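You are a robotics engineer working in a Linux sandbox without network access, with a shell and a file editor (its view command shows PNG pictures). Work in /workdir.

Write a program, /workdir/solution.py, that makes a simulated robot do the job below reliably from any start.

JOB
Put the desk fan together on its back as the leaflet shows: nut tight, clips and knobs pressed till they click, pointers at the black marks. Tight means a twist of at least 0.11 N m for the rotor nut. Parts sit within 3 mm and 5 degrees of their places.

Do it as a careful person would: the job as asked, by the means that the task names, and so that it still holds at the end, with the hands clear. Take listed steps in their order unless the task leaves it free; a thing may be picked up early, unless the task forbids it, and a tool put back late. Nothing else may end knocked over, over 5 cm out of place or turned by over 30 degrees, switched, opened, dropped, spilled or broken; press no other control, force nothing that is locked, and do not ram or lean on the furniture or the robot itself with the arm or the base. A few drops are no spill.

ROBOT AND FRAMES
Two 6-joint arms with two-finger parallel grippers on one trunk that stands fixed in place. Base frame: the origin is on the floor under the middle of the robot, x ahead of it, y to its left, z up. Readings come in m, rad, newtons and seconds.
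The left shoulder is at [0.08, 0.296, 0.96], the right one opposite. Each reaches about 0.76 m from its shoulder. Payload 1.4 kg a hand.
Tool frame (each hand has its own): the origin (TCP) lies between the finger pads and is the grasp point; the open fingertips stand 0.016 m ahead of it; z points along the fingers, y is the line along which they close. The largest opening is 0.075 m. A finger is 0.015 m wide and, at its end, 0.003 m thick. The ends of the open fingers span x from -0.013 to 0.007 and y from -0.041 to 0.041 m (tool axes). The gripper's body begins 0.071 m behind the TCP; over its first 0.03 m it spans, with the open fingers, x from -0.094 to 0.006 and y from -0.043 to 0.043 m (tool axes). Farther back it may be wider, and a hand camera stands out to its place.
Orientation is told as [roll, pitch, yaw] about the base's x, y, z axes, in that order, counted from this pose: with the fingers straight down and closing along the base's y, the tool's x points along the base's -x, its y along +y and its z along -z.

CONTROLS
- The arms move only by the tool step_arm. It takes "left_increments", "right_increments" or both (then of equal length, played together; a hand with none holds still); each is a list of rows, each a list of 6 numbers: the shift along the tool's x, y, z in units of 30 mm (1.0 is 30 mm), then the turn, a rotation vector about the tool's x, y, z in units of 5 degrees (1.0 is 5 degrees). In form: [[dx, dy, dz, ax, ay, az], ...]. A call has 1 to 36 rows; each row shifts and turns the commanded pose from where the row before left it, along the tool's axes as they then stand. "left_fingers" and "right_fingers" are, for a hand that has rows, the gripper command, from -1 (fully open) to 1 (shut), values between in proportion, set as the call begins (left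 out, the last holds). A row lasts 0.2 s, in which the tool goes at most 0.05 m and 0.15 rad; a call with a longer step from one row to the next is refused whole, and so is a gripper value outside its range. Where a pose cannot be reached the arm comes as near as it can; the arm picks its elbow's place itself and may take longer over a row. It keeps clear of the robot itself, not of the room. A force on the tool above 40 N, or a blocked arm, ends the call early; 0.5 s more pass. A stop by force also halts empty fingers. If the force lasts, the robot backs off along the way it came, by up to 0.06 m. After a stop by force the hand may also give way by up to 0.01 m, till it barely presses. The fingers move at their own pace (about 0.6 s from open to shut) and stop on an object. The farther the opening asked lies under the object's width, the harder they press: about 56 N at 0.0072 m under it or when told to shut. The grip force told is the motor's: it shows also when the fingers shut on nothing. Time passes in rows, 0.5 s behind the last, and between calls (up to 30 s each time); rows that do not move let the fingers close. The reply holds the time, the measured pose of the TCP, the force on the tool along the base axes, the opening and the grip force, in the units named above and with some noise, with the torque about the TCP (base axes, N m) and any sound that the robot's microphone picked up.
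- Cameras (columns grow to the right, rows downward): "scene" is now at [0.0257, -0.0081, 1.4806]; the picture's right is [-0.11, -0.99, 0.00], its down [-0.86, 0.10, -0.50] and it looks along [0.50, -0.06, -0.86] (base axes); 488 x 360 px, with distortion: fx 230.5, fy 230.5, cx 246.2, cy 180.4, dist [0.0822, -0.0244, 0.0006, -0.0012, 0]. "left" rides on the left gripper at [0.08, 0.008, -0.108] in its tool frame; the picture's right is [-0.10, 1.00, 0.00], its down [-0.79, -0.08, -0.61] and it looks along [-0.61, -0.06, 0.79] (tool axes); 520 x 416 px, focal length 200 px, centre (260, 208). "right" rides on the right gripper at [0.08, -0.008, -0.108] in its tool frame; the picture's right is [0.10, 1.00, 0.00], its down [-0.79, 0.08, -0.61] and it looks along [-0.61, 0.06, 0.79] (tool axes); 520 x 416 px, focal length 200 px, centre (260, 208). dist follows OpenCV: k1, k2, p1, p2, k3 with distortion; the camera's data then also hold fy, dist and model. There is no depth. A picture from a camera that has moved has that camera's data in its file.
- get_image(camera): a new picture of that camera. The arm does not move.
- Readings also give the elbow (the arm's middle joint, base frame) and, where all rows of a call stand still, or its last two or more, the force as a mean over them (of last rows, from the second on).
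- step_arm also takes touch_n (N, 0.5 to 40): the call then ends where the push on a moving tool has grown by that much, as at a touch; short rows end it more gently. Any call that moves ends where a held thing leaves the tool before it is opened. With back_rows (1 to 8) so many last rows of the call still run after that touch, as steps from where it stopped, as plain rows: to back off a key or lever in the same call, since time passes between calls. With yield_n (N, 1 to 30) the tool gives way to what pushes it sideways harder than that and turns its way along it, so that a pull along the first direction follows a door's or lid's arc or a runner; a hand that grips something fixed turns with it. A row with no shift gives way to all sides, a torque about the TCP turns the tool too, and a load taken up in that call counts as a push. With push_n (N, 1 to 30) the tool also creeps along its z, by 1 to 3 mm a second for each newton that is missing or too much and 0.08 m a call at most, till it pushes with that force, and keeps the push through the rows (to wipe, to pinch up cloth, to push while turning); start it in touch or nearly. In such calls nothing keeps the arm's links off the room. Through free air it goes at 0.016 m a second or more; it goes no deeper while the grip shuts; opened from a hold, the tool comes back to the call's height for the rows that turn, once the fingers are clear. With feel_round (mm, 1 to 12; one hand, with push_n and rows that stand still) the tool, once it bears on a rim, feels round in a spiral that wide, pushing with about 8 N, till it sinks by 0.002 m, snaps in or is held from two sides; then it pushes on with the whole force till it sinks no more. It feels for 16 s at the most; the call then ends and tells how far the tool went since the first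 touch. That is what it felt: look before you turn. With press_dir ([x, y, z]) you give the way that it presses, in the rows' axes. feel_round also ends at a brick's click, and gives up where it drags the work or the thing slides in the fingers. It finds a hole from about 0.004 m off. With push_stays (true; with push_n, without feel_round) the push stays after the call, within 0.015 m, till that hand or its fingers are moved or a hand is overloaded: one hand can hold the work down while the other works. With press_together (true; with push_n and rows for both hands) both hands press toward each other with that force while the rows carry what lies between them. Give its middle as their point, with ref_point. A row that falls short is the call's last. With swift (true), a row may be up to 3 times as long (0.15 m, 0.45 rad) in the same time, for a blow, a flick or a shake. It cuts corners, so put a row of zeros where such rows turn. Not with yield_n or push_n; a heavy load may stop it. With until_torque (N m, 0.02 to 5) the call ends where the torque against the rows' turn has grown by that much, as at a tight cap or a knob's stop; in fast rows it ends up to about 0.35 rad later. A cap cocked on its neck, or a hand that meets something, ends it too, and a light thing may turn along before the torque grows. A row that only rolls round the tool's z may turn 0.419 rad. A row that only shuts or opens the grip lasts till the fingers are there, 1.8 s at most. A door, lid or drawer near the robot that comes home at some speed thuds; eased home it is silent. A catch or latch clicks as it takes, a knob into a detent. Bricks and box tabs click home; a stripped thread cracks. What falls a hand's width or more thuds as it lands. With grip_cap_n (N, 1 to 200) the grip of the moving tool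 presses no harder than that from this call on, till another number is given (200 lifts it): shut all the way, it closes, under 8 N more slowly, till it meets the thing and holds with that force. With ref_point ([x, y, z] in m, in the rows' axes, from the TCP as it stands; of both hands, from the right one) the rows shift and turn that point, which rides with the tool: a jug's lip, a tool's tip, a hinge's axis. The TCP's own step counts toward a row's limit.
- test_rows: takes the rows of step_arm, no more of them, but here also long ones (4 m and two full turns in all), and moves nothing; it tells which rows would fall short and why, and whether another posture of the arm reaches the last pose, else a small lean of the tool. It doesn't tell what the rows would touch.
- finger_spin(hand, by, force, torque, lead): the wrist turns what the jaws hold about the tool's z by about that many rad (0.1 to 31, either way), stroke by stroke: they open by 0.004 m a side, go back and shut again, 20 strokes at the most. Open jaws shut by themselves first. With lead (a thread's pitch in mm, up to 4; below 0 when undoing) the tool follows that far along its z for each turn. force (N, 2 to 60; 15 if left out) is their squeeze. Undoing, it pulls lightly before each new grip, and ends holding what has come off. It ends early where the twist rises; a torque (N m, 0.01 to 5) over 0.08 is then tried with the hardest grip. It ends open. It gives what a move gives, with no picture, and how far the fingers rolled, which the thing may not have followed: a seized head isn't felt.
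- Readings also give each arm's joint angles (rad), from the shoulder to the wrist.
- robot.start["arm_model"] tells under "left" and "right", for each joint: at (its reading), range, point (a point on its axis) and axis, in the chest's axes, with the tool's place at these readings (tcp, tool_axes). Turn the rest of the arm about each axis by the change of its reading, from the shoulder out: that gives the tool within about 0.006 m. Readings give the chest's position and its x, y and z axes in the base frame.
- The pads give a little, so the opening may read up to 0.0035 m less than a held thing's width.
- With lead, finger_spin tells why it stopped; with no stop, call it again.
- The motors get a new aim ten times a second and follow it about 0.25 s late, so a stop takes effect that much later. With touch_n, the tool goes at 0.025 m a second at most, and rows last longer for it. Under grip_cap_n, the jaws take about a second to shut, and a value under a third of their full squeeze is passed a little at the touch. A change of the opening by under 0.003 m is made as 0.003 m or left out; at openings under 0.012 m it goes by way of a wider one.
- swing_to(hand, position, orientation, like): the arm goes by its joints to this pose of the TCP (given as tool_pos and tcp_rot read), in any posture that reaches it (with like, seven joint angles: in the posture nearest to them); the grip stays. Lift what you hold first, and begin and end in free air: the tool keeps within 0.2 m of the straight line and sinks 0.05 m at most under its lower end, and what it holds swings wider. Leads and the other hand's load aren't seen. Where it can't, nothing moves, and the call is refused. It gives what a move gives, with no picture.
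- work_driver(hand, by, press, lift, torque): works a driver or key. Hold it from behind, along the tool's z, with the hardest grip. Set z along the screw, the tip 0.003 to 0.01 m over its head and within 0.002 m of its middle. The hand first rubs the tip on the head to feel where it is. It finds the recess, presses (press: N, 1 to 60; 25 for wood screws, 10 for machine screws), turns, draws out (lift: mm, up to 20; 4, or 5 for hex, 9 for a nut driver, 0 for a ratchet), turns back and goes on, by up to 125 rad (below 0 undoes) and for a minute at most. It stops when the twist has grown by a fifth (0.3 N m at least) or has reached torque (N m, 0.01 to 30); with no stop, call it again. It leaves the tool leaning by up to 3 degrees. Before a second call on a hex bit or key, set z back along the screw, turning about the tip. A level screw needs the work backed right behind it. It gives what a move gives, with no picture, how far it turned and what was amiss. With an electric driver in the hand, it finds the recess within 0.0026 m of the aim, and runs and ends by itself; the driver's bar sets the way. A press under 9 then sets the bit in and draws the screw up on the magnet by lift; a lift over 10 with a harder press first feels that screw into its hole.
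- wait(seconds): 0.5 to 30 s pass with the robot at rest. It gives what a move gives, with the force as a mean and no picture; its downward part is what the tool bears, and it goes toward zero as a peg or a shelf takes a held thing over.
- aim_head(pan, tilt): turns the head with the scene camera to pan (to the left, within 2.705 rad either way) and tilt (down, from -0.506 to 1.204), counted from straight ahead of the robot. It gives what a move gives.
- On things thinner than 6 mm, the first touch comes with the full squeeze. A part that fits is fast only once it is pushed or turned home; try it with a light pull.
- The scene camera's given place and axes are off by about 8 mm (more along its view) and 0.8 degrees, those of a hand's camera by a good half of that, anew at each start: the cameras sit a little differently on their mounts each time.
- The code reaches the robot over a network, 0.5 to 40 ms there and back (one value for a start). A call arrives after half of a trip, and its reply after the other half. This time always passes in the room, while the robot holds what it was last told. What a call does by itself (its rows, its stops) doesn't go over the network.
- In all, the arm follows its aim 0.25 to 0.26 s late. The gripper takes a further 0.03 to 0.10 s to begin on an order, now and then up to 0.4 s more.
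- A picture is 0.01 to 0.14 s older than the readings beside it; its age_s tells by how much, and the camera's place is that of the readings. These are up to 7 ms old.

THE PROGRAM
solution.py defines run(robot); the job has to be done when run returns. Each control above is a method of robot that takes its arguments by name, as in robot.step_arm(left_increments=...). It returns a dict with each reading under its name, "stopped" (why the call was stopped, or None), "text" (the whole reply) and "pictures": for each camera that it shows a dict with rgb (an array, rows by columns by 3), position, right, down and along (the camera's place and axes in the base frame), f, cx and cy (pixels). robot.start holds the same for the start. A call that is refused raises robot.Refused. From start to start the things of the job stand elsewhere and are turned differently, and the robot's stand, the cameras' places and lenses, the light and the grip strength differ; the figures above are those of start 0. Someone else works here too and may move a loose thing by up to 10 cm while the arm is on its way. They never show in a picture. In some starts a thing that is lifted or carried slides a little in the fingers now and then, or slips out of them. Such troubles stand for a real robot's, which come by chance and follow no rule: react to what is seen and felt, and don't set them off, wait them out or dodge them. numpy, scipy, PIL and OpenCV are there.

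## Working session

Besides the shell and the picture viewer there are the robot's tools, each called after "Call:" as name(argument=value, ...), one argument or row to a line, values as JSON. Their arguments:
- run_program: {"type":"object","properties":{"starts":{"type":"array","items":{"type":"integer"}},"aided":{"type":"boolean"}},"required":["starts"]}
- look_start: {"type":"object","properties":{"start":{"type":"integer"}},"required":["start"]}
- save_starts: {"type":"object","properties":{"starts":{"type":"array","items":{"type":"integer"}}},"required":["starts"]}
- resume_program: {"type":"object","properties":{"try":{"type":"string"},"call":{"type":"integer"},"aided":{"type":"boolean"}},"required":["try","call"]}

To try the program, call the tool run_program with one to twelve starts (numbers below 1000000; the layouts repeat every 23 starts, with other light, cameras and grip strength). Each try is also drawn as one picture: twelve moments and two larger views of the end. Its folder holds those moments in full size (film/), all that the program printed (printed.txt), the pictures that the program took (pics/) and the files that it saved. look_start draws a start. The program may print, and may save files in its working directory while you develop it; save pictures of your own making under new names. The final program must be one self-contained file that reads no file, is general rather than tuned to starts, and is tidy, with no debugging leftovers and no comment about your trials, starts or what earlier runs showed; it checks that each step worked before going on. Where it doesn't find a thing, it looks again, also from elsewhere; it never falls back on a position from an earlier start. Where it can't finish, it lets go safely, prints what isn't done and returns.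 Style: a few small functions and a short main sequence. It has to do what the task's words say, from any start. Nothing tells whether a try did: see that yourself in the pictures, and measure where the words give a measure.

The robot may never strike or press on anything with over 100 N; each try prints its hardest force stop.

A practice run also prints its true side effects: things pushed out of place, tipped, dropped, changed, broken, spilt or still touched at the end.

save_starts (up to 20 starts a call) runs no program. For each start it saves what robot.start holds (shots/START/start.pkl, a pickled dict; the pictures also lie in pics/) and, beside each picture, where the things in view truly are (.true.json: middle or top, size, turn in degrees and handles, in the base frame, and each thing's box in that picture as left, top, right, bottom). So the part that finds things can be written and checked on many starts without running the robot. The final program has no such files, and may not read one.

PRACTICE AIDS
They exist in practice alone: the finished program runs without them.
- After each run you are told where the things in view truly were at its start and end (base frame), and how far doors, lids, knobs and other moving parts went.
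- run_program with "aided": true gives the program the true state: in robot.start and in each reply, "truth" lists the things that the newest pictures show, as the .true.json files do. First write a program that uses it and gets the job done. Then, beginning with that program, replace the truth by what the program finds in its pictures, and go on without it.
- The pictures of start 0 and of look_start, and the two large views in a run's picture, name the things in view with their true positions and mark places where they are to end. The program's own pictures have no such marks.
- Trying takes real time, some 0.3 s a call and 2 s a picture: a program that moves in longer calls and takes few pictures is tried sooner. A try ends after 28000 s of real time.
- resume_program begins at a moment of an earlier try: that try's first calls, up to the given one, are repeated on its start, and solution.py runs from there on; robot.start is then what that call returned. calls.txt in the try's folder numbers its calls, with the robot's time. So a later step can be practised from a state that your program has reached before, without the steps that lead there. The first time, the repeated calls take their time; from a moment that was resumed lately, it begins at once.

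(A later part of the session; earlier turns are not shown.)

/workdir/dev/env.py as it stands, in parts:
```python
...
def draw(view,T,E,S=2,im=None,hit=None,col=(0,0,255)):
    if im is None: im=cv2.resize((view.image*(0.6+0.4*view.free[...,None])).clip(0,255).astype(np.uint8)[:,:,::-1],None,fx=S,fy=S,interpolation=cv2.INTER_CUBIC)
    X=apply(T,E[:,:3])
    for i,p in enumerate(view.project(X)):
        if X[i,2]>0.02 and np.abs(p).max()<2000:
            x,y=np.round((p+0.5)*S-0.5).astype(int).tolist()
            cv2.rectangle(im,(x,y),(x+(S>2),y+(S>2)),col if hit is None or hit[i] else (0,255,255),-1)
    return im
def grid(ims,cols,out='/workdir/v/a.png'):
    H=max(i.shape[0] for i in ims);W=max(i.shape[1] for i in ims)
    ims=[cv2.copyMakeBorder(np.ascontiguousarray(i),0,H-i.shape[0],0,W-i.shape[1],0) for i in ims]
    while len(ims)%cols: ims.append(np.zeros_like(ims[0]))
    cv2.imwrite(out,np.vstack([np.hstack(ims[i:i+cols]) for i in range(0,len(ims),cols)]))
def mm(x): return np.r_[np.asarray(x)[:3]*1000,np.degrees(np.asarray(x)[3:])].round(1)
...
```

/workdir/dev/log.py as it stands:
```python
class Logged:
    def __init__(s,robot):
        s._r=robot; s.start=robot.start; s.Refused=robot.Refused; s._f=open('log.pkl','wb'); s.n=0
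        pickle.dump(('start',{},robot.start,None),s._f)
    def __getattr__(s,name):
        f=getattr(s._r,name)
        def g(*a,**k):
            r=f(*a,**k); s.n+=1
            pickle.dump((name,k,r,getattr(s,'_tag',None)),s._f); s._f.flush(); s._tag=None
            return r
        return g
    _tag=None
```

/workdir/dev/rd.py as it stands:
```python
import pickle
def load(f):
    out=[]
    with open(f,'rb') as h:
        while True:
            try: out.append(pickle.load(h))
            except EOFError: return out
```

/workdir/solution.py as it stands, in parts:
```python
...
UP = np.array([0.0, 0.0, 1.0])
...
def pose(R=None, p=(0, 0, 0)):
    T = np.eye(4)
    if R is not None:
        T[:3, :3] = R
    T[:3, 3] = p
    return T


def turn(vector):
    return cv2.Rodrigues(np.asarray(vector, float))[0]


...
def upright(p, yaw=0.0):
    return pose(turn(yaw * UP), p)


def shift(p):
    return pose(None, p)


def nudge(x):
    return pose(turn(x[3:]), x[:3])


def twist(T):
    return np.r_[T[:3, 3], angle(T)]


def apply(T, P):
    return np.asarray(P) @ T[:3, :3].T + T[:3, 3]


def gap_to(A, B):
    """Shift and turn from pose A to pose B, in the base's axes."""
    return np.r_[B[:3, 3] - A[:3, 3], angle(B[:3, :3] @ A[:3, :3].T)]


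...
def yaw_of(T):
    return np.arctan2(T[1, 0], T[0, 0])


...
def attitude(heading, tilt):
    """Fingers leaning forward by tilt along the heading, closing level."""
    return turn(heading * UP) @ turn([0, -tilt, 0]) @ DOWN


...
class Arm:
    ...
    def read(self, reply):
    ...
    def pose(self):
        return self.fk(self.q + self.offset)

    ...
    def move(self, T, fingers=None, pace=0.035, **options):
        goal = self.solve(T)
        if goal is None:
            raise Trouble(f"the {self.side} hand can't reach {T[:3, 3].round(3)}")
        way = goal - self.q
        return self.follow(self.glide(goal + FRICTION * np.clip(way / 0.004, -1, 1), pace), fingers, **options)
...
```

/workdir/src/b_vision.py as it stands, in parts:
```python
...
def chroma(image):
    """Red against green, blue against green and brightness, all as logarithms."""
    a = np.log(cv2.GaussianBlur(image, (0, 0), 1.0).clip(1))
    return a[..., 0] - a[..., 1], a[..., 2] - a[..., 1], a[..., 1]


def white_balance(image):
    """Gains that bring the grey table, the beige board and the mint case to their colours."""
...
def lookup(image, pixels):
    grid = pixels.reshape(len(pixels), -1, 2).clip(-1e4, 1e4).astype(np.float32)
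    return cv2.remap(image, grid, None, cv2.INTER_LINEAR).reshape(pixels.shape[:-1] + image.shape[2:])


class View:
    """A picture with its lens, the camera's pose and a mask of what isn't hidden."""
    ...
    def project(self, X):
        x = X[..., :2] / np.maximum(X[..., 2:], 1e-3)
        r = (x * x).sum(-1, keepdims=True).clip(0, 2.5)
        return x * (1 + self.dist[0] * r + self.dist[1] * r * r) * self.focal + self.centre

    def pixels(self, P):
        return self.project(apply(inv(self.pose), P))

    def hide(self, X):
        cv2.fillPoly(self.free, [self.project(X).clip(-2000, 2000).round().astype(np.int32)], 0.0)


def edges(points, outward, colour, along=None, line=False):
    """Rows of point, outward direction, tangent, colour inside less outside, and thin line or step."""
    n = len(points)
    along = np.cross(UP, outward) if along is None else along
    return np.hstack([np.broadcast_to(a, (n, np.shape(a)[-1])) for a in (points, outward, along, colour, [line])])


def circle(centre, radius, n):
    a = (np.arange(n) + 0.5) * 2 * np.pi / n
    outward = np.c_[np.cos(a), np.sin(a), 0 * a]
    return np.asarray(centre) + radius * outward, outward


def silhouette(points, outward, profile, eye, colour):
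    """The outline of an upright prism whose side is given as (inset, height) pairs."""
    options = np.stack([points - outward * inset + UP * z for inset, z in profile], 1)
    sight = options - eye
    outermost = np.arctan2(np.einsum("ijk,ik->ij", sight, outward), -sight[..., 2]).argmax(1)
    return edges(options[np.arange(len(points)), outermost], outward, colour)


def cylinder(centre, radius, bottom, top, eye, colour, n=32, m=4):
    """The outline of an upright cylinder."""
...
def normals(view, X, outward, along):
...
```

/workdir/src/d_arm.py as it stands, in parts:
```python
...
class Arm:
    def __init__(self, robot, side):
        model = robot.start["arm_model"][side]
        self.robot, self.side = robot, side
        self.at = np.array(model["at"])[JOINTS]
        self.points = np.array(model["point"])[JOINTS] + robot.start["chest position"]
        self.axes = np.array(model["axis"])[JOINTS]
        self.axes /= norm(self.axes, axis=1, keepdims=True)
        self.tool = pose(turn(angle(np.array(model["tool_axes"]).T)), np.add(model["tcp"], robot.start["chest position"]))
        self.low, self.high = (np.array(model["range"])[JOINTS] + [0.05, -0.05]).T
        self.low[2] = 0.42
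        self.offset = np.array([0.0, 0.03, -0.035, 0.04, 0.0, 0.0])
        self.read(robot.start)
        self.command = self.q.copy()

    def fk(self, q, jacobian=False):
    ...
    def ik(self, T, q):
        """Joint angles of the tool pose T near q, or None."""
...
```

```bash
cd /workdir && cat > src/c_models.py <<'E'


# Each hand camera's nominal pose in its tool frame.
MOUNTS = {"left": pose(turn([-0.4966, -0.5478, 1.6014]), (0.08, 0.008, -0.108)),
          "right": pose(turn([-0.5337, -0.4842, 1.4154]), (0.08, -0.008, -0.108))}

# A finger's outline as its camera sees it (tool axes, y from the pad), each from the tip on.
FINGER_BACK = np.array([[6.2, 1.9, 15], [6.2, 2.9, 11.6], [6.3, 3.9, 5.4], [6.4, 5, -1.4], [6.5, 6.4, -9.4], [6.6, 8.9, -17.4],
                        [6.7, 12, -24.4], [6.8, 15.2, -32.4], [6.9, 20.4, -45.4], [7.1, 24.7, -56.4]]) / 1000
FINGER_FRONT = np.array([[3.2, 0.2, 15], [-1.8, 0.1, 14.6], [-6.8, 0, 11], [-12.7, 0, 3.4], [-22, 0, -6.7], [-30.4, 0.8, -15.3],
                         [-40.3, 1.5, -27.5]]) / 1000
TIP = 0.016

# The case's frame lies on the fan's axis at the height of its back, with x toward the knobs.
CASE_TOP = 0.068
CASE_BOX = np.array([[0.15, 0.1], [-0.1, 0.1], [-0.1, -0.1], [0.15, -0.1]])
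PINS = [(0.07, -0.07), (0.07, 0.07), (-0.07, -0.07), (-0.07, 0.07)]
SHAFTS = [(0.1225, 0.045), (0.1225, -0.045)]


def finger_edges(gap):
    found = []
    for side in (1, -1):
        for curve, out in ((FINGER_BACK, side), (FINGER_FRONT, -side)):
            curve = (curve + [0, gap / 2, 0]) * [1, side, 1]
            along = np.diff(curve, axis=0)
            for t in (1 / 6, 1 / 2, 5 / 6):
                found.append(edges(curve[:-1] + t * along, [0, out, 0], -LIGHT, along / norm(along, axis=1, keepdims=True)))
        found.append(edges([[0.0052, side * (gap / 2 + 0.001), TIP]] * 6, UP, -LIGHT, [0, 1, 0]))
    return np.vstack(found)


def hide_gripper(view, mount, gap):
    finger = np.vstack([[-0.05, 0.002, -0.04], FINGER_FRONT[::-1], [0.0052, 0.001, TIP], FINGER_BACK, [0.007, 0.031, -0.066]])
    for side in (1, -1):
        view.hide(apply(inv(mount), (finger + [0, gap / 2, 0]) * [1, side, 1]))
    view.hide(apply(inv(mount), [[0.006, 0.07, -0.059], [0.006, -0.07, -0.059], [0.05, -0.07, -0.105], [0.05, 0.07, -0.105]]))
    view.free = cv2.erode(view.free, np.ones((3, 3)))


def case_rim(count=24, corner=0.017):
    centres = CASE_BOX - corner * np.sign(CASE_BOX)
    points, angles = [], []
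    for i in range(4):
        for t in (np.arange(4) + 0.5) / 4:
            points.append(centres[i])
            angles.append(i + t)
        for t in (np.arange(count) + 0.5) / count:
            points.append(centres[i] * (1 - t) + centres[(i + 1) % 4] * t)
            angles.append(i + 1)
    angles = np.array(angles) * np.pi / 2
    outward = np.c_[np.cos(angles), np.sin(angles), 0 * angles]
    return np.c_[points, 0 * angles] + corner * outward, outward


CASE_RIM = case_rim()


def case_edges(eye, pegs=PINS + SHAFTS):
    """The case's outline, its dark seat, the rings round the knobs and the pegs that are still bare."""
    top = CASE_TOP
    found = [silhouette(*CASE_RIM, [(0, 0.0017), (0, top - 0.0013), (0.0004, top - 0.0004), (0.0013, top)], eye, MINT),
             edges(*circle((0, 0, top), 0.0876, 120), -0.7 * MINT - 0.3 * LIGHT),
             edges(*circle((*SHAFTS[0], top), 0.01775, 28), [-0.3, -0.4, 0.3], line=True),
             edges(*circle((*SHAFTS[1], top), 0.01775, 28), -0.7 * MINT, line=True)]
    return np.vstack(found + [cylinder(peg, 0.0027, top, top + 0.0074, eye, -MINT, 8, 2) for peg in pegs])


def mintness(view):
    u, v, _ = chroma(view.image)
    return np.exp(-((u + 0.28) ** 2 + (v + 0.14) ** 2) / 2 / 0.09 ** 2).astype(np.float32)


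def seek_case(view, guess, spread):
    """A rough pose of the case in the camera's frame: the sampled pose whose outline best frames the mint colour."""
    mint = (2 * mintness(view) - 1) * view.free
    E = case_edges(inv(guess)[:3, 3])[:232:2]
    n = normals(view, apply(guess, E[:, :3]), E[:, 3:6] @ guess[:3, :3].T, E[:, 6:9] @ guess[:3, :3].T)[2] * np.sign(E[:, 10:11])
    chance = np.random.default_rng(0)
    mean, scatter = np.zeros(6), spread
    for blur in (5, 5, 4, 4, 3, 3, 2, 2, 1.5, 1.5):
        soft = cv2.GaussianBlur(mint, (0, 0), blur)
        x = chance.multivariate_normal(mean, scatter, 400)
        X = apply(guess, E[:, :3] @ Rotation.from_rotvec(-x[:, 3:]).as_matrix() + x[:, None, :3])
        pixel = view.project(X)
        score = (lookup(soft, pixel - n * blur) - lookup(soft, pixel + n * blur)).clip(0).sum(1)
        best = x[np.argsort(0.5 * (x @ inv(spread) * x).sum(1) - score)[:25]]
        scatter = 0.7 * (best - mean).T @ (best - mean) / 25 + 0.15 * scatter
        mean = best.mean(0)
    return guess @ nudge(mean)
E
cat > dev/e6.py <<'E'
import pickle
def AT(x,y,z,h,t): return pose(attitude(np.radians(h),np.radians(t)),(x,y,z))
def run(robot):
    robot=Logged(robot); L=Arm(robot,'left'); R=Arm(robot,'right')
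    robot.aim_head(pan=0,tilt=0.85)
    L.move(AT(0.33,0.36,1.0,0,10)); R.move(AT(0.33,-0.36,1.0,0,10)); robot.get_image(camera='scene')
    for A,s in((L,1),(R,-1)):
        for T in [AT(0.44,s*0.28,0.99,0,15),AT(0.48,s*0.12,0.98,-s*35,15),AT(0.42,s*0.10,0.93,-s*5,20),AT(0.52,s*0.27,0.90,0,20),AT(0.56,s*0.2,0.93,-s*50,15)]:
            A.move(T); robot.get_image(camera=A.side)
        A.move(AT(0.33,s*0.36,1.0,0,10))
E
cat > dev/build.sh <<'E'
#!/bin/bash
# usage: build.sh [experiment file]
cd /workdir
if [ -z "$1" ]; then cat src/*.py > solution.py; else cat src/*.py dev/log.py "$@" > solution.py; fi
python -c "import ast;ast.parse(open('/workdir/solution.py').read())"
E
chmod +x dev/build.sh; dev/build.sh dev/e6.py
```

```text
(no output)
```

Call:
run_program(
  starts=[0,3,6,13,14,15,18,10],
  aided=true,
)

```text
start 0: the program crashed; ended at 11 s after 12 calls; force stops 0; side effects: none; picture: runs/009_start0/film.png
truly, at the start (base frame, m): fan rotor middle [0.649, 0.261, 0.76], turned -90.0 degrees; front grille middle [0.645, -0.17, 0.758], turned -90.0 degrees; rotor nut middle [0.535, 0.2, 0.755], turned 180.0 degrees; grille clip middle [0.51, -0.1, 0.754], turned 180.0 degrees; grille clip middle [0.495, -0.165, 0.754], turned 180.0 degrees; grille clip middle [0.515, -0.271, 0.752], turned 2.0 degrees; grille clip middle [0.49, 0.26, 0.754], turned 180.0 degrees; speed knob middle [0.535, 0.325, 0.756], turned -55.0 degrees; timer knob middle [0.475, 0.325, 0.756], turned -55.0 degrees; room door lever middle [0.338, -0.634, 1.021], turned to -0.0 degrees (shut 0.0, open 40.0); desk fan case middle [0.595, 0.05, 0.786], turned -90.0 degrees; drying board middle [0.595, 0.05, 0.744], turned -90.0 degrees; yellow t-shirt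 middle [0.593, 0.51, 0.792], its own corners (two of the hem, then the upper outer ends) [[0.704, 0.535, 0.795], [0.701, 0.46, 0.789], [0.621, 0.443, 0.791], [0.624, 0.573, 0.792]], the middle of its top edge [0.705, 0.512, 0.791], 27% lying open
truly, at the end (base frame, m): fan rotor middle [0.649, 0.261, 0.76], turned -90.0 degrees; front grille middle [0.645, -0.17, 0.758], turned -90.0 degrees; rotor nut middle [0.535, 0.2, 0.755], turned 180.0 degrees; grille clip middle [0.51, -0.1, 0.754], turned 180.0 degrees; grille clip middle [0.495, -0.165, 0.754], turned 180.0 degrees; grille clip middle [0.515, -0.271, 0.752], turned 2.0 degrees; grille clip middle [0.49, 0.26, 0.754], turned 180.0 degrees; speed knob middle [0.535, 0.325, 0.756], turned -55.0 degrees; timer knob middle [0.475, 0.325, 0.756], turned -55.0 degrees; desk fan case middle [0.595, 0.05, 0.786], turned -90.0 degrees; yellow t-shirt middle [0.593, 0.51, 0.792], its own corners (two of the hem, then the upper outer ends) [[0.704, 0.535, 0.795], [0.701, 0.46, 0.789], [0.621, 0.443, 0.791], [0.624, 0.573, 0.792]], the middle of its top edge [0.705, 0.512, 0.791], 27% lying open; folded t-shirt middle [0.613, 0.502, 0.771], turned -89.0 degrees; room door lever middle [0.338, -0.634, 1.021], turned to -0.0 degrees (shut 0.0, open 40.0); drying board middle [0.595, 0.05, 0.744], turned -90.0 degrees; folded t-shirt middle [0.611, 0.505, 0.75], turned -91.0 degrees; leaflet middle [0.909, 0.309, 0.873], turned -102.0 degrees
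truly, parts that move: room door lever turns from 0 (shut) to 40 (open) degrees: -0 at the start, -0 to -0 on the way, -0 at the end
Traceback (most recent call last):
  File "solution.py", line 433, in run
    A.move(T); robot.get_image(camera=A.side)
    ~~~~~~^^^
  File "solution.py", line 410, in move
    raise Trouble(f"the {self.side} hand can't reach {T[:3, 3].round(3)}")
<run_path>.Trouble: the left hand can't reach [0.56 0.2  0.93]

start 3: the program crashed; ended at 11 s after 12 calls; force stops 0; side effects: none; picture: runs/009_start3/film.png
truly, at the start (base frame, m): fan rotor middle [0.649, 0.261, 0.76], turned -90.0 degrees; front grille middle [0.645, -0.17, 0.758], turned -90.0 degrees; rotor nut middle [0.535, 0.2, 0.755], turned 180.0 degrees; grille clip middle [0.51, -0.1, 0.754], turned 180.0 degrees; grille clip middle [0.504, -0.254, 0.754], turned 11.0 degrees; grille clip middle [0.52, -0.34, 0.746], turned 44.0 degrees; grille clip middle [0.49, 0.26, 0.754], turned 180.0 degrees; speed knob middle [0.543, 0.357, 0.756], turned -3.0 degrees; timer knob middle [0.438, 0.345, 0.753], turned -91.0 degrees; room door lever middle [0.338, -0.634, 1.021], turned to -0.0 degrees (shut 0.0, open 40.0); yellow t-shirt middle [0.593, 0.51, 0.792], its own corners (two of the hem, then the upper outer ends) [[0.704, 0.535, 0.795], [0.701, 0.46, 0.789], [0.621, 0.443, 0.791], [0.624, 0.573, 0.792]], the middle of its top edge [0.705, 0.512, 0.791], 27% lying open; desk fan case middle [0.595, 0.05, 0.786], turned -90.0 degrees; drying board middle [0.595, 0.05, 0.744], turned -90.0 degrees
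truly, at the end (base frame, m): fan rotor middle [0.649, 0.261, 0.76], turned -90.0 degrees; front grille middle [0.645, -0.17, 0.758], turned -90.0 degrees; rotor nut middle [0.535, 0.2, 0.755], turned 180.0 degrees; grille clip middle [0.51, -0.1, 0.754], turned 180.0 degrees; grille clip middle [0.504, -0.254, 0.754], turned 11.0 degrees; grille clip middle [0.52, -0.34, 0.746], turned 44.0 degrees; grille clip middle [0.49, 0.26, 0.754], turned 180.0 degrees; speed knob middle [0.543, 0.357, 0.756], turned -3.0 degrees; timer knob middle [0.438, 0.345, 0.753], turned -91.0 degrees; desk fan case middle [0.595, 0.05, 0.786], turned -90.0 degrees; yellow t-shirt middle [0.593, 0.51, 0.792], its own corners (two of the hem, then the upper outer ends) [[0.704, 0.535, 0.795], [0.701, 0.46, 0.789], [0.621, 0.443, 0.791], [0.624, 0.573, 0.792]], the middle of its top edge [0.705, 0.512, 0.791], 27% lying open; room door lever middle [0.338, -0.634, 1.021], turned to -0.0 degrees (shut 0.0, open 40.0); drying board middle [0.595, 0.05, 0.744], turned -90.0 degrees; folded t-shirt middle [0.613, 0.502, 0.771], turned -89.0 degrees; folded t-shirt middle [0.611, 0.505, 0.75], turned -91.0 degrees; leaflet middle [0.886, 0.288, 0.873], turned -93.0 degrees
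truly, parts that move: room door lever turns from 0 (shut) to 40 (open) degrees: -0 at the start, -0 to -0 on the way, -0 at the end
Traceback (most recent call last):
  File "solution.py", line 433, in run
    A.move(T); robot.get_image(camera=A.side)
    ~~~~~~^^^
  File "solution.py", line 410, in move
    raise Trouble(f"the {self.side} hand can't reach {T[:3, 3].round(3)}")
<run_path>.Trouble: the left hand can't reach [0.56 0.2  0.93]

start 6: the program crashed; ended at 13 s after 12 calls; force stops 0; side effects: none; picture: runs/009_start6/film.png
truly, at the start (base frame, m): fan rotor middle [0.649, 0.161, 0.76], turned -90.0 degrees; front grille middle [0.645, -0.27, 0.758], turned -90.0 degrees; rotor nut middle [0.535, 0.1, 0.755], turned -180.0 degrees; grille clip middle [0.51, -0.2, 0.754], turned -180.0 degrees; grille clip middle [0.495, -0.265, 0.754], turned -180.0 degrees; grille clip middle [0.687, -0.433, 0.746], turned 72.0 degrees; grille clip middle [0.49, 0.16, 0.754], turned -180.0 degrees; speed knob middle [0.536, 0.24, 0.756], turned -36.0 degrees; timer knob middle [0.475, 0.225, 0.756], turned -55.0 degrees; desk fan case middle [0.595, -0.05, 0.786], turned -90.0 degrees; drying board middle [0.595, -0.05, 0.744], turned -90.0 degrees; yellow t-shirt middle [0.593, 0.41, 0.792], its own corners (two of the hem, then the upper outer ends) [[0.703, 0.436, 0.795], [0.7, 0.36, 0.789], [0.621, 0.343, 0.791], [0.624, 0.473, 0.792]], the middle of its top edge [0.705, 0.412, 0.791], 27% lying open
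truly, at the end (base frame, m): fan rotor middle [0.649, 0.161, 0.76], turned -90.0 degrees; front grille middle [0.645, -0.27, 0.758], turned -90.0 degrees; rotor nut middle [0.535, 0.1, 0.755], turned -180.0 degrees; grille clip middle [0.51, -0.2, 0.754], turned -180.0 degrees; grille clip middle [0.495, -0.265, 0.754], turned -180.0 degrees; grille clip middle [0.687, -0.433, 0.746], turned 72.0 degrees; grille clip middle [0.49, 0.16, 0.754], turned -180.0 degrees; speed knob middle [0.536, 0.24, 0.756], turned -36.0 degrees; timer knob middle [0.475, 0.225, 0.756], turned -55.0 degrees; yellow t-shirt middle [0.593, 0.41, 0.792], its own corners (two of the hem, then the upper outer ends) [[0.703, 0.436, 0.795], [0.7, 0.36, 0.789], [0.621, 0.343, 0.791], [0.624, 0.473, 0.792]], the middle of its top edge [0.705, 0.412, 0.791], 27% lying open; folded t-shirt middle [0.613, 0.402, 0.771], turned -89.0 degrees; folded t-shirt middle [0.611, 0.405, 0.75], turned -91.0 degrees; desk fan case middle [0.595, -0.05, 0.786], turned -90.0 degrees; drying board middle [0.595, -0.05, 0.744], turned -90.0 degrees; leaflet middle [0.948, 0.216, 0.873], turned -81.0 degrees
truly, parts that move: room door lever turns from 0 (shut) to 40 (open) degrees: -0 at the start, -0 to -0 on the way, -0 at the end
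Traceback (most recent call last):
  File "solution.py", line 433, in run
    A.move(T); robot.get_image(camera=A.side)
    ~~~~~~^^^
  File "solution.py", line 410, in move
    raise Trouble(f"the {self.side} hand can't reach {T[:3, 3].round(3)}")
<run_path>.Trouble: the left hand can't reach [0.56 0.2  0.93]

start 13: the program crashed; ended at 13 s after 12 calls; force stops 0; side effects: none; picture: runs/009_start13/film.png
truly, at the start (base frame, m): fan rotor middle [0.649, 0.111, 0.76], turned -90.0 degrees; front grille middle [0.645, -0.32, 0.758], turned -90.0 degrees; rotor nut middle [0.535, 0.05, 0.755], turned 180.0 degrees; grille clip middle [0.51, -0.25, 0.754], turned 180.0 degrees; grille clip middle [0.495, -0.315, 0.754], turned 180.0 degrees; grille clip middle [0.505, -0.407, 0.754], turned 75.0 degrees; grille clip middle [0.49, 0.11, 0.754], turned 180.0 degrees; speed knob middle [0.535, 0.175, 0.756], turned -55.0 degrees; timer knob middle [0.457, 0.183, 0.756], turned -88.0 degrees; desk fan case middle [0.595, -0.1, 0.786], turned -90.0 degrees; drying board middle [0.595, -0.1, 0.744], turned -90.0 degrees
truly, at the end (base frame, m): fan rotor middle [0.649, 0.111, 0.76], turned -90.0 degrees; front grille middle [0.645, -0.32, 0.758], turned -90.0 degrees; rotor nut middle [0.535, 0.05, 0.755], turned 180.0 degrees; grille clip middle [0.51, -0.25, 0.754], turned 180.0 degrees; grille clip middle [0.495, -0.315, 0.754], turned 180.0 degrees; grille clip middle [0.505, -0.407, 0.754], turned 75.0 degrees; grille clip middle [0.49, 0.11, 0.754], turned 180.0 degrees; speed knob middle [0.535, 0.175, 0.756], turned -55.0 degrees; timer knob middle [0.457, 0.183, 0.756], turned -88.0 degrees; yellow t-shirt middle [0.593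, 0.36, 0.792], its own corners (two of the hem, then the upper outer ends) [[0.704, 0.385, 0.795], [0.7, 0.31, 0.789], [0.621, 0.293, 0.791], [0.624, 0.423, 0.792]], the middle of its top edge [0.705, 0.362, 0.791], 27% lying open; folded t-shirt middle [0.613, 0.352, 0.771], turned -89.0 degrees; folded t-shirt middle [0.611, 0.355, 0.75], turned -91.0 degrees; desk fan case middle [0.595, -0.1, 0.786], turned -90.0 degrees; drying board middle [0.595, -0.1, 0.744], turned -90.0 degrees; leaflet middle [0.939, 0.147, 0.873], turned -80.0 degrees
Traceback (most recent call last):
  File "solution.py", line 433, in run
    A.move(T); robot.get_image(camera=A.side)
    ~~~~~~^^^
  File "solution.py", line 410, in move
    raise Trouble(f"the {self.side} hand can't reach {T[:3, 3].round(3)}")
<run_path>.Trouble: the left hand can't reach [0.56 0.2  0.93]

start 14: the program crashed; ended at 11 s after 12 calls; force stops 0; side effects: none; picture: runs/009_start14/film.png
truly, at the start (base frame, m): fan rotor middle [0.649, 0.161, 0.76], turned -90.0 degrees; front grille middle [0.645, -0.27, 0.758], turned -90.0 degrees; rotor nut middle [0.535, 0.1, 0.755], turned 180.0 degrees; grille clip middle [0.51, -0.2, 0.754], turned 180.0 degrees; grille clip middle [0.495, -0.265, 0.754], turned 180.0 degrees; grille clip middle [0.472, -0.375, 0.751], turned -167.0 degrees; grille clip middle [0.49, 0.16, 0.754], turned 180.0 degrees; speed knob middle [0.535, 0.225, 0.756], turned -55.0 degrees; timer knob middle [0.475, 0.225, 0.756], turned -55.0 degrees; desk fan case middle [0.595, -0.05, 0.786], turned -90.0 degrees; drying board middle [0.595, -0.05, 0.744], turned -90.0 degrees; yellow t-shirt middle [0.593, 0.41, 0.792], its own corners (two of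 the hem, then the upper outer ends) [[0.704, 0.435, 0.795], [0.701, 0.36, 0.789], [0.621, 0.343, 0.791], [0.624, 0.473, 0.792]], the middle of its top edge [0.705, 0.412, 0.791], 27% lying open
truly, at the end (base frame, m): fan rotor middle [0.649, 0.161, 0.76], turned -90.0 degrees; front grille middle [0.645, -0.27, 0.758], turned -90.0 degrees; rotor nut middle [0.535, 0.1, 0.755], turned 180.0 degrees; grille clip middle [0.51, -0.2, 0.754], turned 180.0 degrees; grille clip middle [0.495, -0.265, 0.754], turned 180.0 degrees; grille clip middle [0.472, -0.375, 0.751], turned -167.0 degrees; grille clip middle [0.49, 0.16, 0.754], turned 180.0 degrees; speed knob middle [0.535, 0.225, 0.756], turned -55.0 degrees; timer knob middle [0.475, 0.225, 0.756], turned -55.0 degrees; yellow t-shirt middle [0.593, 0.41, 0.792], its own corners (two of the hem, then the upper outer ends) [[0.704, 0.435, 0.795], [0.701, 0.36, 0.789], [0.621, 0.343, 0.791], [0.624, 0.473, 0.792]], the middle of its top edge [0.705, 0.412, 0.791], 27% lying open; folded t-shirt middle [0.613, 0.402, 0.771], turned -89.0 degrees; folded t-shirt middle [0.611, 0.405, 0.75], turned -91.0 degrees; desk fan case middle [0.595, -0.05, 0.786], turned -90.0 degrees; drying board middle [0.595, -0.05, 0.744], turned -90.0 degrees; leaflet middle [0.898, 0.279, 0.873], turned -99.0 degrees
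Traceback (most recent call last):
  File "solution.py", line 433, in run
    A.move(T); robot.get_image(camera=A.side)
    ~~~~~~^^^
  File "solution.py", line 410, in move
    raise Trouble(f"the {self.side} hand can't reach {T[:3, 3].round(3)}")
<run_path>.Trouble: the left hand can't reach [0.56 0.2  0.93]

start 15: the program crashed; ended at 11 s after 12 calls; force stops 0; side effects: none; picture: runs/009_start15/film.png
truly, at the start (base frame, m): fan rotor middle [0.649, 0.261, 0.76], turned -90.0 degrees; front grille middle [0.645, -0.17, 0.758], turned -90.0 degrees; rotor nut middle [0.535, 0.2, 0.755], turned 180.0 degrees; grille clip middle [0.51, -0.1, 0.754], turned 180.0 degrees; grille clip middle [0.495, -0.165, 0.754], turned 180.0 degrees; grille clip middle [0.547, -0.334, 0.746], turned -68.0 degrees; grille clip middle [0.49, 0.26, 0.754], turned 180.0 degrees; speed knob middle [0.522, 0.339, 0.756], turned -177.0 degrees; timer knob middle [0.451, 0.361, 0.756], turned 177.0 degrees; room door lever middle [0.338, -0.634, 1.021], turned to -0.0 degrees (shut 0.0, open 40.0); desk fan case middle [0.595, 0.05, 0.786], turned -90.0 degrees; drying board middle [0.595, 0.05, 0.744], turned -90.0 degrees; yellow t-shirt middle [0.593, 0.51, 0.792], its own corners (two of the hem, then the upper outer ends) [[0.704, 0.535, 0.795], [0.701, 0.46, 0.789], [0.621, 0.443, 0.791], [0.624, 0.573, 0.792]], the middle of its top edge [0.705, 0.512, 0.791], 27% lying open
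truly, at the end (base frame, m): fan rotor middle [0.649, 0.261, 0.76], turned -90.0 degrees; front grille middle [0.645, -0.17, 0.758], turned -90.0 degrees; rotor nut middle [0.535, 0.2, 0.755], turned 180.0 degrees; grille clip middle [0.51, -0.1, 0.754], turned 180.0 degrees; grille clip middle [0.495, -0.165, 0.754], turned 180.0 degrees; grille clip middle [0.547, -0.334, 0.746], turned -68.0 degrees; grille clip middle [0.49, 0.26, 0.754], turned 180.0 degrees; speed knob middle [0.522, 0.339, 0.756], turned -177.0 degrees; timer knob middle [0.451, 0.361, 0.756], turned 177.0 degrees; desk fan case middle [0.595, 0.05, 0.786], turned -90.0 degrees; yellow t-shirt middle [0.593, 0.51, 0.792], its own corners (two of the hem, then the upper outer ends) [[0.704, 0.535, 0.795], [0.701, 0.46, 0.789], [0.621, 0.443, 0.791], [0.624, 0.573, 0.792]], the middle of its top edge [0.705, 0.512, 0.791], 27% lying open; room door lever middle [0.338, -0.634, 1.021], turned to -0.0 degrees (shut 0.0, open 40.0); folded t-shirt middle [0.613, 0.502, 0.771], turned -89.0 degrees; drying board middle [0.595, 0.05, 0.744], turned -90.0 degrees; folded t-shirt middle [0.611, 0.505, 0.75], turned -91.0 degrees; leaflet middle [0.889, 0.306, 0.873], turned -87.0 degrees
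truly, parts that move: room door lever turns from 0 (shut) to 40 (open) degrees: -0 at the start, -0 to -0 on the way, -0 at the end
Traceback (most recent call last):
  File "solution.py", line 433, in run
    A.move(T); robot.get_image(camera=A.side)
    ~~~~~~^^^
  File "solution.py", line 410, in move
    raise Trouble(f"the {self.side} hand can't reach {T[:3, 3].round(3)}")
<run_path>.Trouble: the left hand can't reach [0.56 0.2  0.93]

start 18: the program crashed; ended at 11 s after 12 calls; force stops 0; side effects: none; picture: runs/009_start18/film.png
truly, at the start (base frame, m): fan rotor middle [0.649, 0.261, 0.76], turned -90.0 degrees; front grille middle [0.645, -0.17, 0.758], turned -90.0 degrees; rotor nut middle [0.535, 0.2, 0.755], turned 180.0 degrees; grille clip middle [0.51, -0.1, 0.754], turned 180.0 degrees; grille clip middle [0.519, -0.247, 0.754], turned -175.0 degrees; grille clip middle [0.651, -0.337, 0.746], turned 112.0 degrees; grille clip middle [0.49, 0.26, 0.754], turned 180.0 degrees; speed knob middle [0.545, 0.361, 0.756], turned 176.0 degrees; timer knob middle [0.475, 0.325, 0.756], turned -55.0 degrees; room door lever middle [0.338, -0.634, 1.021], turned to -0.0 degrees (shut 0.0, open 40.0); yellow t-shirt middle [0.593, 0.51, 0.792], its own corners (two of the hem, then the upper outer ends) [[0.704, 0.535, 0.795], [0.701, 0.46, 0.789], [0.621, 0.443, 0.791], [0.624, 0.573, 0.792]], the middle of its top edge [0.705, 0.512, 0.791], 27% lying open; desk fan case middle [0.595, 0.05, 0.786], turned -90.0 degrees; drying board middle [0.595, 0.05, 0.744], turned -90.0 degrees
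truly, at the end (base frame, m): fan rotor middle [0.649, 0.261, 0.76], turned -90.0 degrees; front grille middle [0.645, -0.17, 0.758], turned -90.0 degrees; rotor nut middle [0.535, 0.2, 0.755], turned 180.0 degrees; grille clip middle [0.51, -0.1, 0.754], turned 180.0 degrees; grille clip middle [0.519, -0.247, 0.754], turned -175.0 degrees; grille clip middle [0.651, -0.337, 0.746], turned 112.0 degrees; grille clip middle [0.49, 0.26, 0.754], turned 180.0 degrees; speed knob middle [0.545, 0.361, 0.756], turned 176.0 degrees; timer knob middle [0.475, 0.325, 0.756], turned -55.0 degrees; desk fan case middle [0.595, 0.05, 0.786], turned -90.0 degrees; room door lever middle [0.338, -0.634, 1.021], turned to -0.0 degrees (shut 0.0, open 40.0); yellow t-shirt middle [0.593, 0.51, 0.792], its own corners (two of the hem, then the upper outer ends) [[0.704, 0.535, 0.795], [0.701, 0.46, 0.789], [0.621, 0.443, 0.791], [0.624, 0.573, 0.792]], the middle of its top edge [0.705, 0.512, 0.791], 27% lying open; folded t-shirt middle [0.613, 0.502, 0.771], turned -89.0 degrees; drying board middle [0.595, 0.05, 0.744], turned -90.0 degrees; folded t-shirt middle [0.611, 0.505, 0.75], turned -91.0 degrees; leaflet middle [0.909, 0.34, 0.873], turned -78.0 degrees
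truly, parts that move: room door lever turns from 0 (shut) to 40 (open) degrees: -0 at the start, -0 to -0 on the way, -0 at the end
Traceback (most recent call last):
  File "solution.py", line 433, in run
    A.move(T); robot.get_image(camera=A.side)
    ~~~~~~^^^
  File "solution.py", line 410, in move
    raise Trouble(f"the {self.side} hand can't reach {T[:3, 3].round(3)}")
<run_path>.Trouble: the left hand can't reach [0.56 0.2  0.93]

start 10: the program crashed; ended at 11 s after 12 calls; force stops 0; side effects: none; picture: runs/009_start10/film.png
truly, at the start (base frame, m): fan rotor middle [0.649, 0.211, 0.76], turned -90.0 degrees; front grille middle [0.645, -0.22, 0.758], turned -90.0 degrees; rotor nut middle [0.535, 0.15, 0.755], turned 180.0 degrees; grille clip middle [0.51, -0.15, 0.754], turned 180.0 degrees; grille clip middle [0.506, -0.292, 0.754], turned 151.0 degrees; grille clip middle [0.592, -0.388, 0.746], turned 60.0 degrees; grille clip middle [0.49, 0.21, 0.754], turned 180.0 degrees; speed knob middle [0.535, 0.275, 0.756], turned -55.0 degrees; timer knob middle [0.452, 0.295, 0.756], turned -154.0 degrees; room door lever middle [0.338, -0.684, 1.021], turned to -0.0 degrees (shut 0.0, open 40.0); yellow t-shirt middle [0.593, 0.46, 0.792], its own corners (two of the hem, then the upper outer ends) [[0.704, 0.485, 0.795], [0.701, 0.41, 0.789], [0.621, 0.393, 0.791], [0.624, 0.523, 0.792]], the middle of its top edge [0.705, 0.462, 0.791], 27% lying open; folded t-shirt middle [0.613, 0.452, 0.771], turned -89.0 degrees; folded t-shirt middle [0.611, 0.455, 0.75], turned -91.0 degrees
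truly, at the end (base frame, m): fan rotor middle [0.649, 0.211, 0.76], turned -90.0 degrees; front grille middle [0.645, -0.22, 0.758], turned -90.0 degrees; rotor nut middle [0.535, 0.15, 0.755], turned 180.0 degrees; grille clip middle [0.51, -0.15, 0.754], turned 180.0 degrees; grille clip middle [0.506, -0.292, 0.754], turned 151.0 degrees; grille clip middle [0.592, -0.388, 0.746], turned 60.0 degrees; grille clip middle [0.49, 0.21, 0.754], turned 180.0 degrees; speed knob middle [0.535, 0.275, 0.756], turned -55.0 degrees; timer knob middle [0.452, 0.295, 0.756], turned -154.0 degrees; yellow t-shirt middle [0.593, 0.46, 0.792], its own corners (two of the hem, then the upper outer ends) [[0.704, 0.485, 0.795], [0.701, 0.41, 0.789], [0.621, 0.393, 0.791], [0.624, 0.523, 0.792]], the middle of its top edge [0.705, 0.462, 0.791], 27% lying open; folded t-shirt middle [0.613, 0.452, 0.771], turned -89.0 degrees; folded t-shirt middle [0.611, 0.455, 0.75], turned -91.0 degrees; desk fan case middle [0.595, 0.0, 0.786], turned -90.0 degrees; drying board middle [0.595, 0.0, 0.744], turned -90.0 degrees; leaflet middle [0.886, 0.296, 0.873], turned -88.0 degrees
truly, parts that move: room door lever turns from 0 (shut) to 40 (open) degrees: -0 at the start, -0 to -0 on the way, -0 at the end
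Traceback (most recent call last):
  File "solution.py", line 433, in run
    A.move(T); robot.get_image(camera=A.side)
    ~~~~~~^^^
  File "solution.py", line 410, in move
    raise Trouble(f"the {self.side} hand can't reach {T[:3, 3].round(3)}")
<run_path>.Trouble: the left hand can't reach [0.56 0.2  0.93]
```

```bash
cd /workdir
python - <<'E'
import re
s=open('/workdir/src/d_arm.py').read()
s=s.replace("""        self.read(robot.start)
        self.command = self.q.copy()
""","""        self.mount, self.gains = MOUNTS[side], None
        self.read(robot.start)
        self.command = self.q.copy()
""")
open('/workdir/src/d_arm.py','w').write(s)
E
cat > src/e_bench.py <<'E'


OFFSET_SPREAD = np.array([0.02, 0.03, 0.03, 0.035, 0.035, 0.05])
PLAY = np.array([0.003, 0.002, 0.002, 0.003, 0.003, 0.003])


def lever(frame, point):
    """Maps a shift and turn about the point (base axes) to a twist of the frame in its own axes."""
    R = frame[:3, :3].T
    return np.block([[R, R @ np.cross(frame[:3, 3] - point, np.eye(3))], [0 * R, R]])


class Bench:
    """Both arms and what is known of the work. One Kalman filter holds the joints' offsets and the case's pose."""

    def __init__(self, robot):
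        self.robot = robot
        self.arms = self.left, self.right = Arm(robot, "left"), Arm(robot, "right")
        self.case = None
        self.spread = np.diag(np.r_[OFFSET_SPREAD, OFFSET_SPREAD, 0.02, 0.02, 0.015, 0.05] ** 2)
        self.pegs = PINS + SHAFTS

    def loosen(self, distance, yaw):
        """Allow for the case having slid."""
        self.spread[12:, 12:] += np.diag([distance, distance, 0, yaw]) ** 2

    def snap(self, arm):
        picture = self.robot.get_image(camera=arm.side)["pictures"][arm.side]
        if arm.gains is None:
            arm.gains = white_balance(picture["rgb"].astype(np.float32))
        view = View(picture, arm.gains)
        arm.q = arm.ik(view.pose @ inv(MOUNTS[arm.side]), arm.q)
        view.pose = arm.pose @ arm.mount
        hide_gripper(view, arm.mount, arm.gap)
        return view

    def calibrate(self, arm):
        """Find the camera's true place on the hand from the outline of the fingers."""
        view = View(self.robot.get_image(camera=arm.side)["pictures"][arm.side])
        view.image = np.minimum(view.image, 0.55 * np.percentile(view.image[100:250], 75))
        E = finger_edges(arm.gap)
        fit = Fit(view, inv(MOUNTS[arm.side]), lambda eye: E, [0.005] * 3 + [0.007] * 3, (20, 14, 8, 4, 2))
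        if fit.share > 0.65:
            arm.mount = inv(fit.pose)
        return fit.share > 0.65

    def case_model(self, eye):
        return case_edges(eye, self.pegs)

    def sight(self, arm, view):
        """Fit the case in the view and update the filter. The view then has its pose relative to the case."""
        tool, J = arm.fk(arm.q + arm.offset, True)
        by_joints = -lever(self.case, tool[:3, 3]) @ J
        first = 6 * self.arms.index(arm)
        H = np.zeros((6, 16))
        H[:, first:first + 6] = by_joints
        H[[0, 1, 2, 5], [12, 13, 14, 15]] = 1
        S = H @ self.spread @ H.T + by_joints * PLAY ** 2 @ by_joints.T + np.diag([0.0007] * 3 + [0.001] * 3) ** 2
        guess = inv(view.pose) @ self.case
        fit = Fit(view, guess, self.case_model, S, (8, 5, 3, 2))
        if fit.share < 0.75:
            other = Fit(view, guess, self.case_model, S, (8, 5, 3, 2), seek_case(view, guess, S))
            fit = other if other.count > fit.count else fit
        self.last = fit
        if fit.share < 0.55 or fit.count < 40:
            return False
        gain = self.spread @ H.T @ inv(S)
        change = gain @ twist(inv(guess) @ fit.pose)
        self.spread = self.spread - gain @ (S - inv(inv(S) + fit.information)) @ gain.T
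        self.left.offset = self.left.offset + change[:6]
        self.right.offset = self.right.offset + change[6:12]
        self.case = self.case @ upright(change[12:15], change[15])
        view.pose = self.case @ inv(fit.pose)
        return True

    def find_case(self):
        """Find the case with the head's camera, as a mint patch with the right outline."""
        picture = self.robot.get_image(camera="scene")["pictures"]["scene"]
        view = View(picture, white_balance(picture["rgb"].astype(np.float32)))
        _, _, stats, centres = cv2.connectedComponentsWithStats((mintness(view) > 0.5).astype(np.uint8))
        S = np.diag([0.015, 0.015, 0.03, 0.015, 0.015, 0.3]) ** 2
        fits = []
        for i in 1 + np.argsort(-stats[1:, cv2.CC_STAT_AREA])[:2]:
            ray = np.r_[(centres[i] - view.centre) / view.focal, 1]
            depth = view.focal[0] * np.sqrt(0.047 / stats[i, cv2.CC_STAT_AREA])
            middle = apply(view.pose, ray * depth)
            for yaw in np.arange(8) * np.pi / 4:
                guess = inv(view.pose) @ upright(middle, yaw) @ shift([-0.025, 0, -0.04])
                fits.append(Fit(view, guess, self.case_model, S * 4, (4, 2, 2), seek_case(view, guess, S)))
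        fit = max(fits, key=lambda fit: fit.count)
        self.last = fit
        if fit.share < 0.5:
            return False
        found = view.pose @ fit.pose
        self.case = upright(found[:3, 3], yaw_of(found))
        return True
E
cat > dev/t1.py <<'E'
exec(open('/workdir/dev/env.py').read())
class Replay:
    def __init__(s,f): s.L=load(f); s.start=s.L[0][2]; s.next=None
    def get_image(s,camera): return s.next
def true_case(tr):
    c=[x for x in tr if 'case' in x['name']]
    if not c: return None
    c=c[0]; return upright(np.r_[c['centre'][:2],c['foot_top_z'][0]],np.radians(c['yaw']+90))@shift([-0.025,0,0])
def walk(f):
    R=Replay(f); B=Bench(R)
    for n,k,r,t in R.L[1:]:
        if n!='get_image':
            for a in B.arms: a.read(r)
        else:
            R.next=r; yield B,k['camera'],r
if __name__=='__main__':
  for f in sorted(glob.glob(sys.argv[1]+'/log.pkl')):
    print(f); seen=set()
    for B,cam,r in walk(f):
        W=true_case(r['truth']); t0=time.time()
        if cam=='scene':
            ok=B.find_case(); print(' scene',ok,B.last.count,B.last.share.round(2),mm(gap_to(W,B.case)),round(time.time()-t0,2)); continue
        A=B.left if cam=='left' else B.right
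        if cam not in seen: seen.add(cam); print(' cal',B.calibrate(A),mm(gap_to(MOUNTS[cam],A.mount)))
        v=B.snap(A); P=v.pose.copy(); C=B.case.copy(); ok=B.sight(A,v)
        print('  ',cam,ok,B.last.count,B.last.share.round(2),'innov',mm(gap_to(inv(C)@P,inv(B.last.pose))),'case',mm(gap_to(W,B.case))[[0,1,2,5]] if W is not None else None,A.offset.round(3),white_balance(r['pictures'][cam]['rgb'].astype(np.float32)).round(2)[::2],round(time.time()-t0,2))
E
python dev/t1.py 'runs/009*'
```

```text
runs/009_start0/log.pklTraceback (most recent call last):
  File "/workdir/dev/t1.py", line 22, in <module>
    ok=B.find_case(); print(' scene',ok,B.last.count,B.last.share.round(2),mm(gap_to(W,B.case)),round(time.time()-t0,2)); continue
                                                                              ~~~~~~^^^^^^^^^^
  File "/workdir/src/a_math.py", line 49, in gap_to
    return np.r_[B[:3, 3] - A[:3, 3], angle(B[:3, :3] @ A[:3, :3].T)]
                 ~^^^^^^^
TypeError: 'NoneType' object is not subscriptable
```

```bash
cd /workdir && cat > dev/t2.py <<'E'
exec(open('/workdir/dev/t1.py').read().split("if __name__")[0])
ims=[]
for f in sorted(glob.glob('runs/009*/log.pkl')):
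    for B,cam,r in walk(f):
        p=r['pictures'][cam]; g=white_balance(p['rgb'].astype(np.float32)); v=View(p,g)
        W=true_case(r['truth']); ok=B.find_case(); m=mintness(v)
        im=draw(v,B.last.pose,case_edges(inv(B.last.pose)[:3,3]),S=2,hit=B.last.hit)[220:520,240:740]
        print(f,g,ok,B.last.count,B.last.share,W is not None and mm(gap_to(W,v.pose@B.last.pose)),(m>0.5).sum())
        ims.append(im); break
grid(ims[:6],3)
E
python dev/t2.py
```

```text
runs/009_start0/log.pkl [1.005  1.     1.0356] False 61 0.16944444444444445 False 470
runs/009_start10/log.pkl [1.0151 1.     1.0356] False 81 0.225 False 216
runs/009_start13/log.pkl [1.0779 1.     1.0565] False 70 0.19444444444444445 [ 4804.2  -402.7 -5676.5     0.2     0.   -134.5] 142
runs/009_start14/log.pkl [1.0356 1.     1.0253] False 57 0.15833333333333333 False 128
runs/009_start15/log.pkl [1.0887 1.     0.9371] False 64 0.17777777777777778 False 291
runs/009_start18/log.pkl [1.1912 1.     0.9277] False 65 0.18055555555555555 False 187
runs/009_start3/log.pkl [1.0565 1.     1.0253] False 63 0.175 False 451
runs/009_start6/log.pkl [1.0565 1.     1.046 ] False 67 0.18611111111111112 False 226
```

View /workdir/v/a.png

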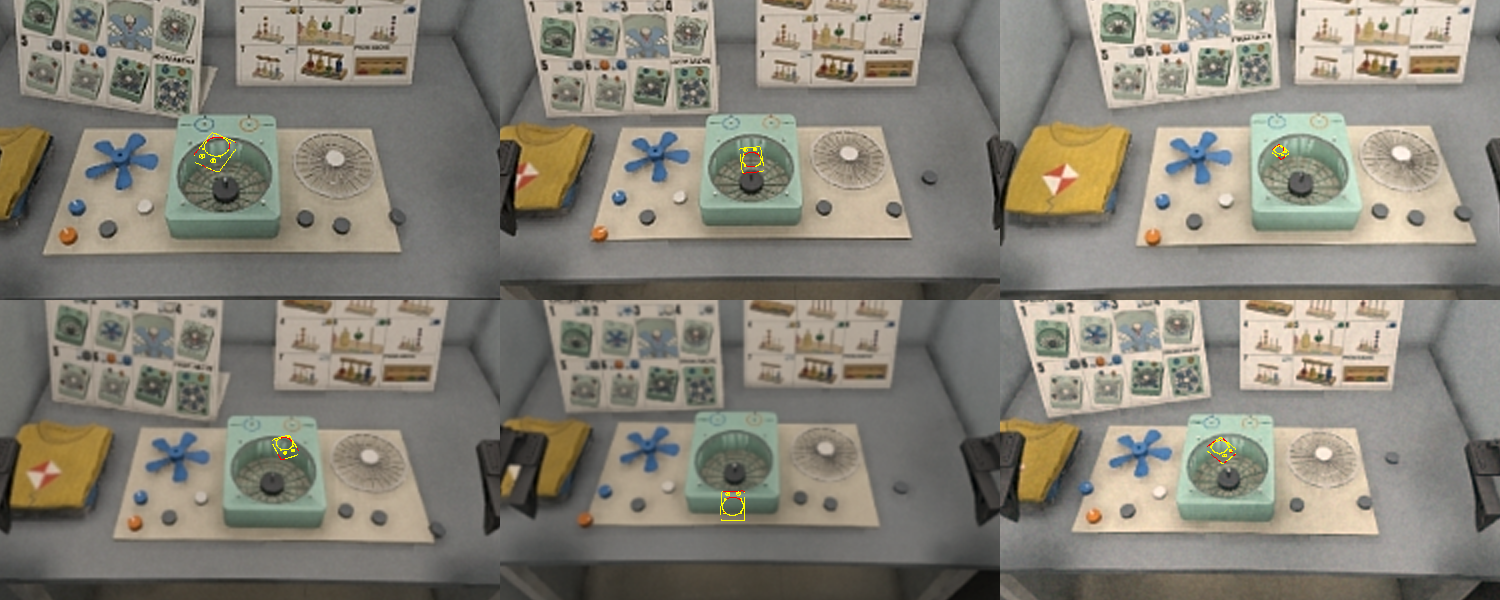

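```bash
cd /workdir && cat > dev/t2.py <<'E'
exec(open('/workdir/dev/t1.py').read().split("if __name__")[0])
for f in sorted(glob.glob('runs/009*/log.pkl')):
    for B,cam,r in walk(f):
        p=r['pictures'][cam]; g=white_balance(p['rgb'].astype(np.float32)); v=View(p,g)
        n=[x for x in r['truth'] if x['name']=='rotor nut'][0]['centre']; yc=n[1]-0.15
        u,w,y=chroma(v.image); out=[]
        for name,P in dict(top=[[.70,yc,.816],[.66,yc+.085,.816],[.66,yc-.085,.816]],front=[[.47,yc+d,.785] for d in(-.05,0,.05)],board=[[.56,yc-.12,.748],[.47,yc+.14,.748],[.46,yc-.14,.748]],table=[[.41,yc+d,.74] for d in(-.2,0,.2)]).items():
            px=v.pixels(np.array(P)); out.append(f"{name} {np.median(lookup(u,px)):.2f} {np.median(lookup(w,px)):.2f} {np.exp(np.median(lookup(y,px))):.0f}")
        print(f[9:16],g.round(2),' | '.join(out),p['dist']); break
E
python dev/t2.py
```

```text
start0/ [1.01 1.   1.04] top -0.14 -0.10 168 | front -0.19 -0.13 116 | board 0.07 -0.14 145 | table 0.01 -0.02 112 [ 0.0822 -0.0244  0.0006 -0.0012  0.    ]
start10 [1.02 1.   1.04] top -0.13 -0.11 188 | front -0.17 -0.13 117 | board 0.09 -0.14 178 | table 0.02 -0.03 131 [ 0.0822 -0.0244  0.0006 -0.0012  0.    ]
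start13 [1.08 1.   1.06] top -0.13 -0.09 224 | front -0.16 -0.11 167 | board 0.07 -0.13 211 | table 0.01 -0.02 154 [ 0.0822 -0.0244  0.0006 -0.0012  0.    ]
start14 [1.04 1.   1.03] top -0.11 -0.10 173 | front -0.17 -0.13 116 | board 0.08 -0.14 159 | table 0.02 -0.02 121 [ 0.0822 -0.0244  0.0006 -0.0012  0.    ]
start15 [1.09 1.   0.94] top -0.15 -0.11 162 | front -0.15 -0.14 93 | board 0.08 -0.14 134 | table 0.01 -0.02 111 [ 0.0822 -0.0244  0.0006 -0.0012  0.    ]
start18 [1.19 1.   0.93] top -0.13 -0.10 215 | front -0.16 -0.12 140 | board 0.08 -0.14 189 | table 0.02 -0.02 151 [ 0.0822 -0.0244  0.0006 -0.0012  0.    ]
start3/ [1.06 1.   1.03] top -0.14 -0.11 178 | front -0.15 -0.15 101 | board 0.08 -0.14 154 | table 0.01 -0.02 124 [ 0.0822 -0.0244  0.0006 -0.0012  0.    ]
start6/ [1.06 1.   1.05] top -0.11 -0.10 169 | front -0.17 -0.12 139 | board 0.08 -0.14 156 | table 0.02 -0.03 115 [ 0.0822 -0.0244  0.0006 -0.0012  0.    ]
```

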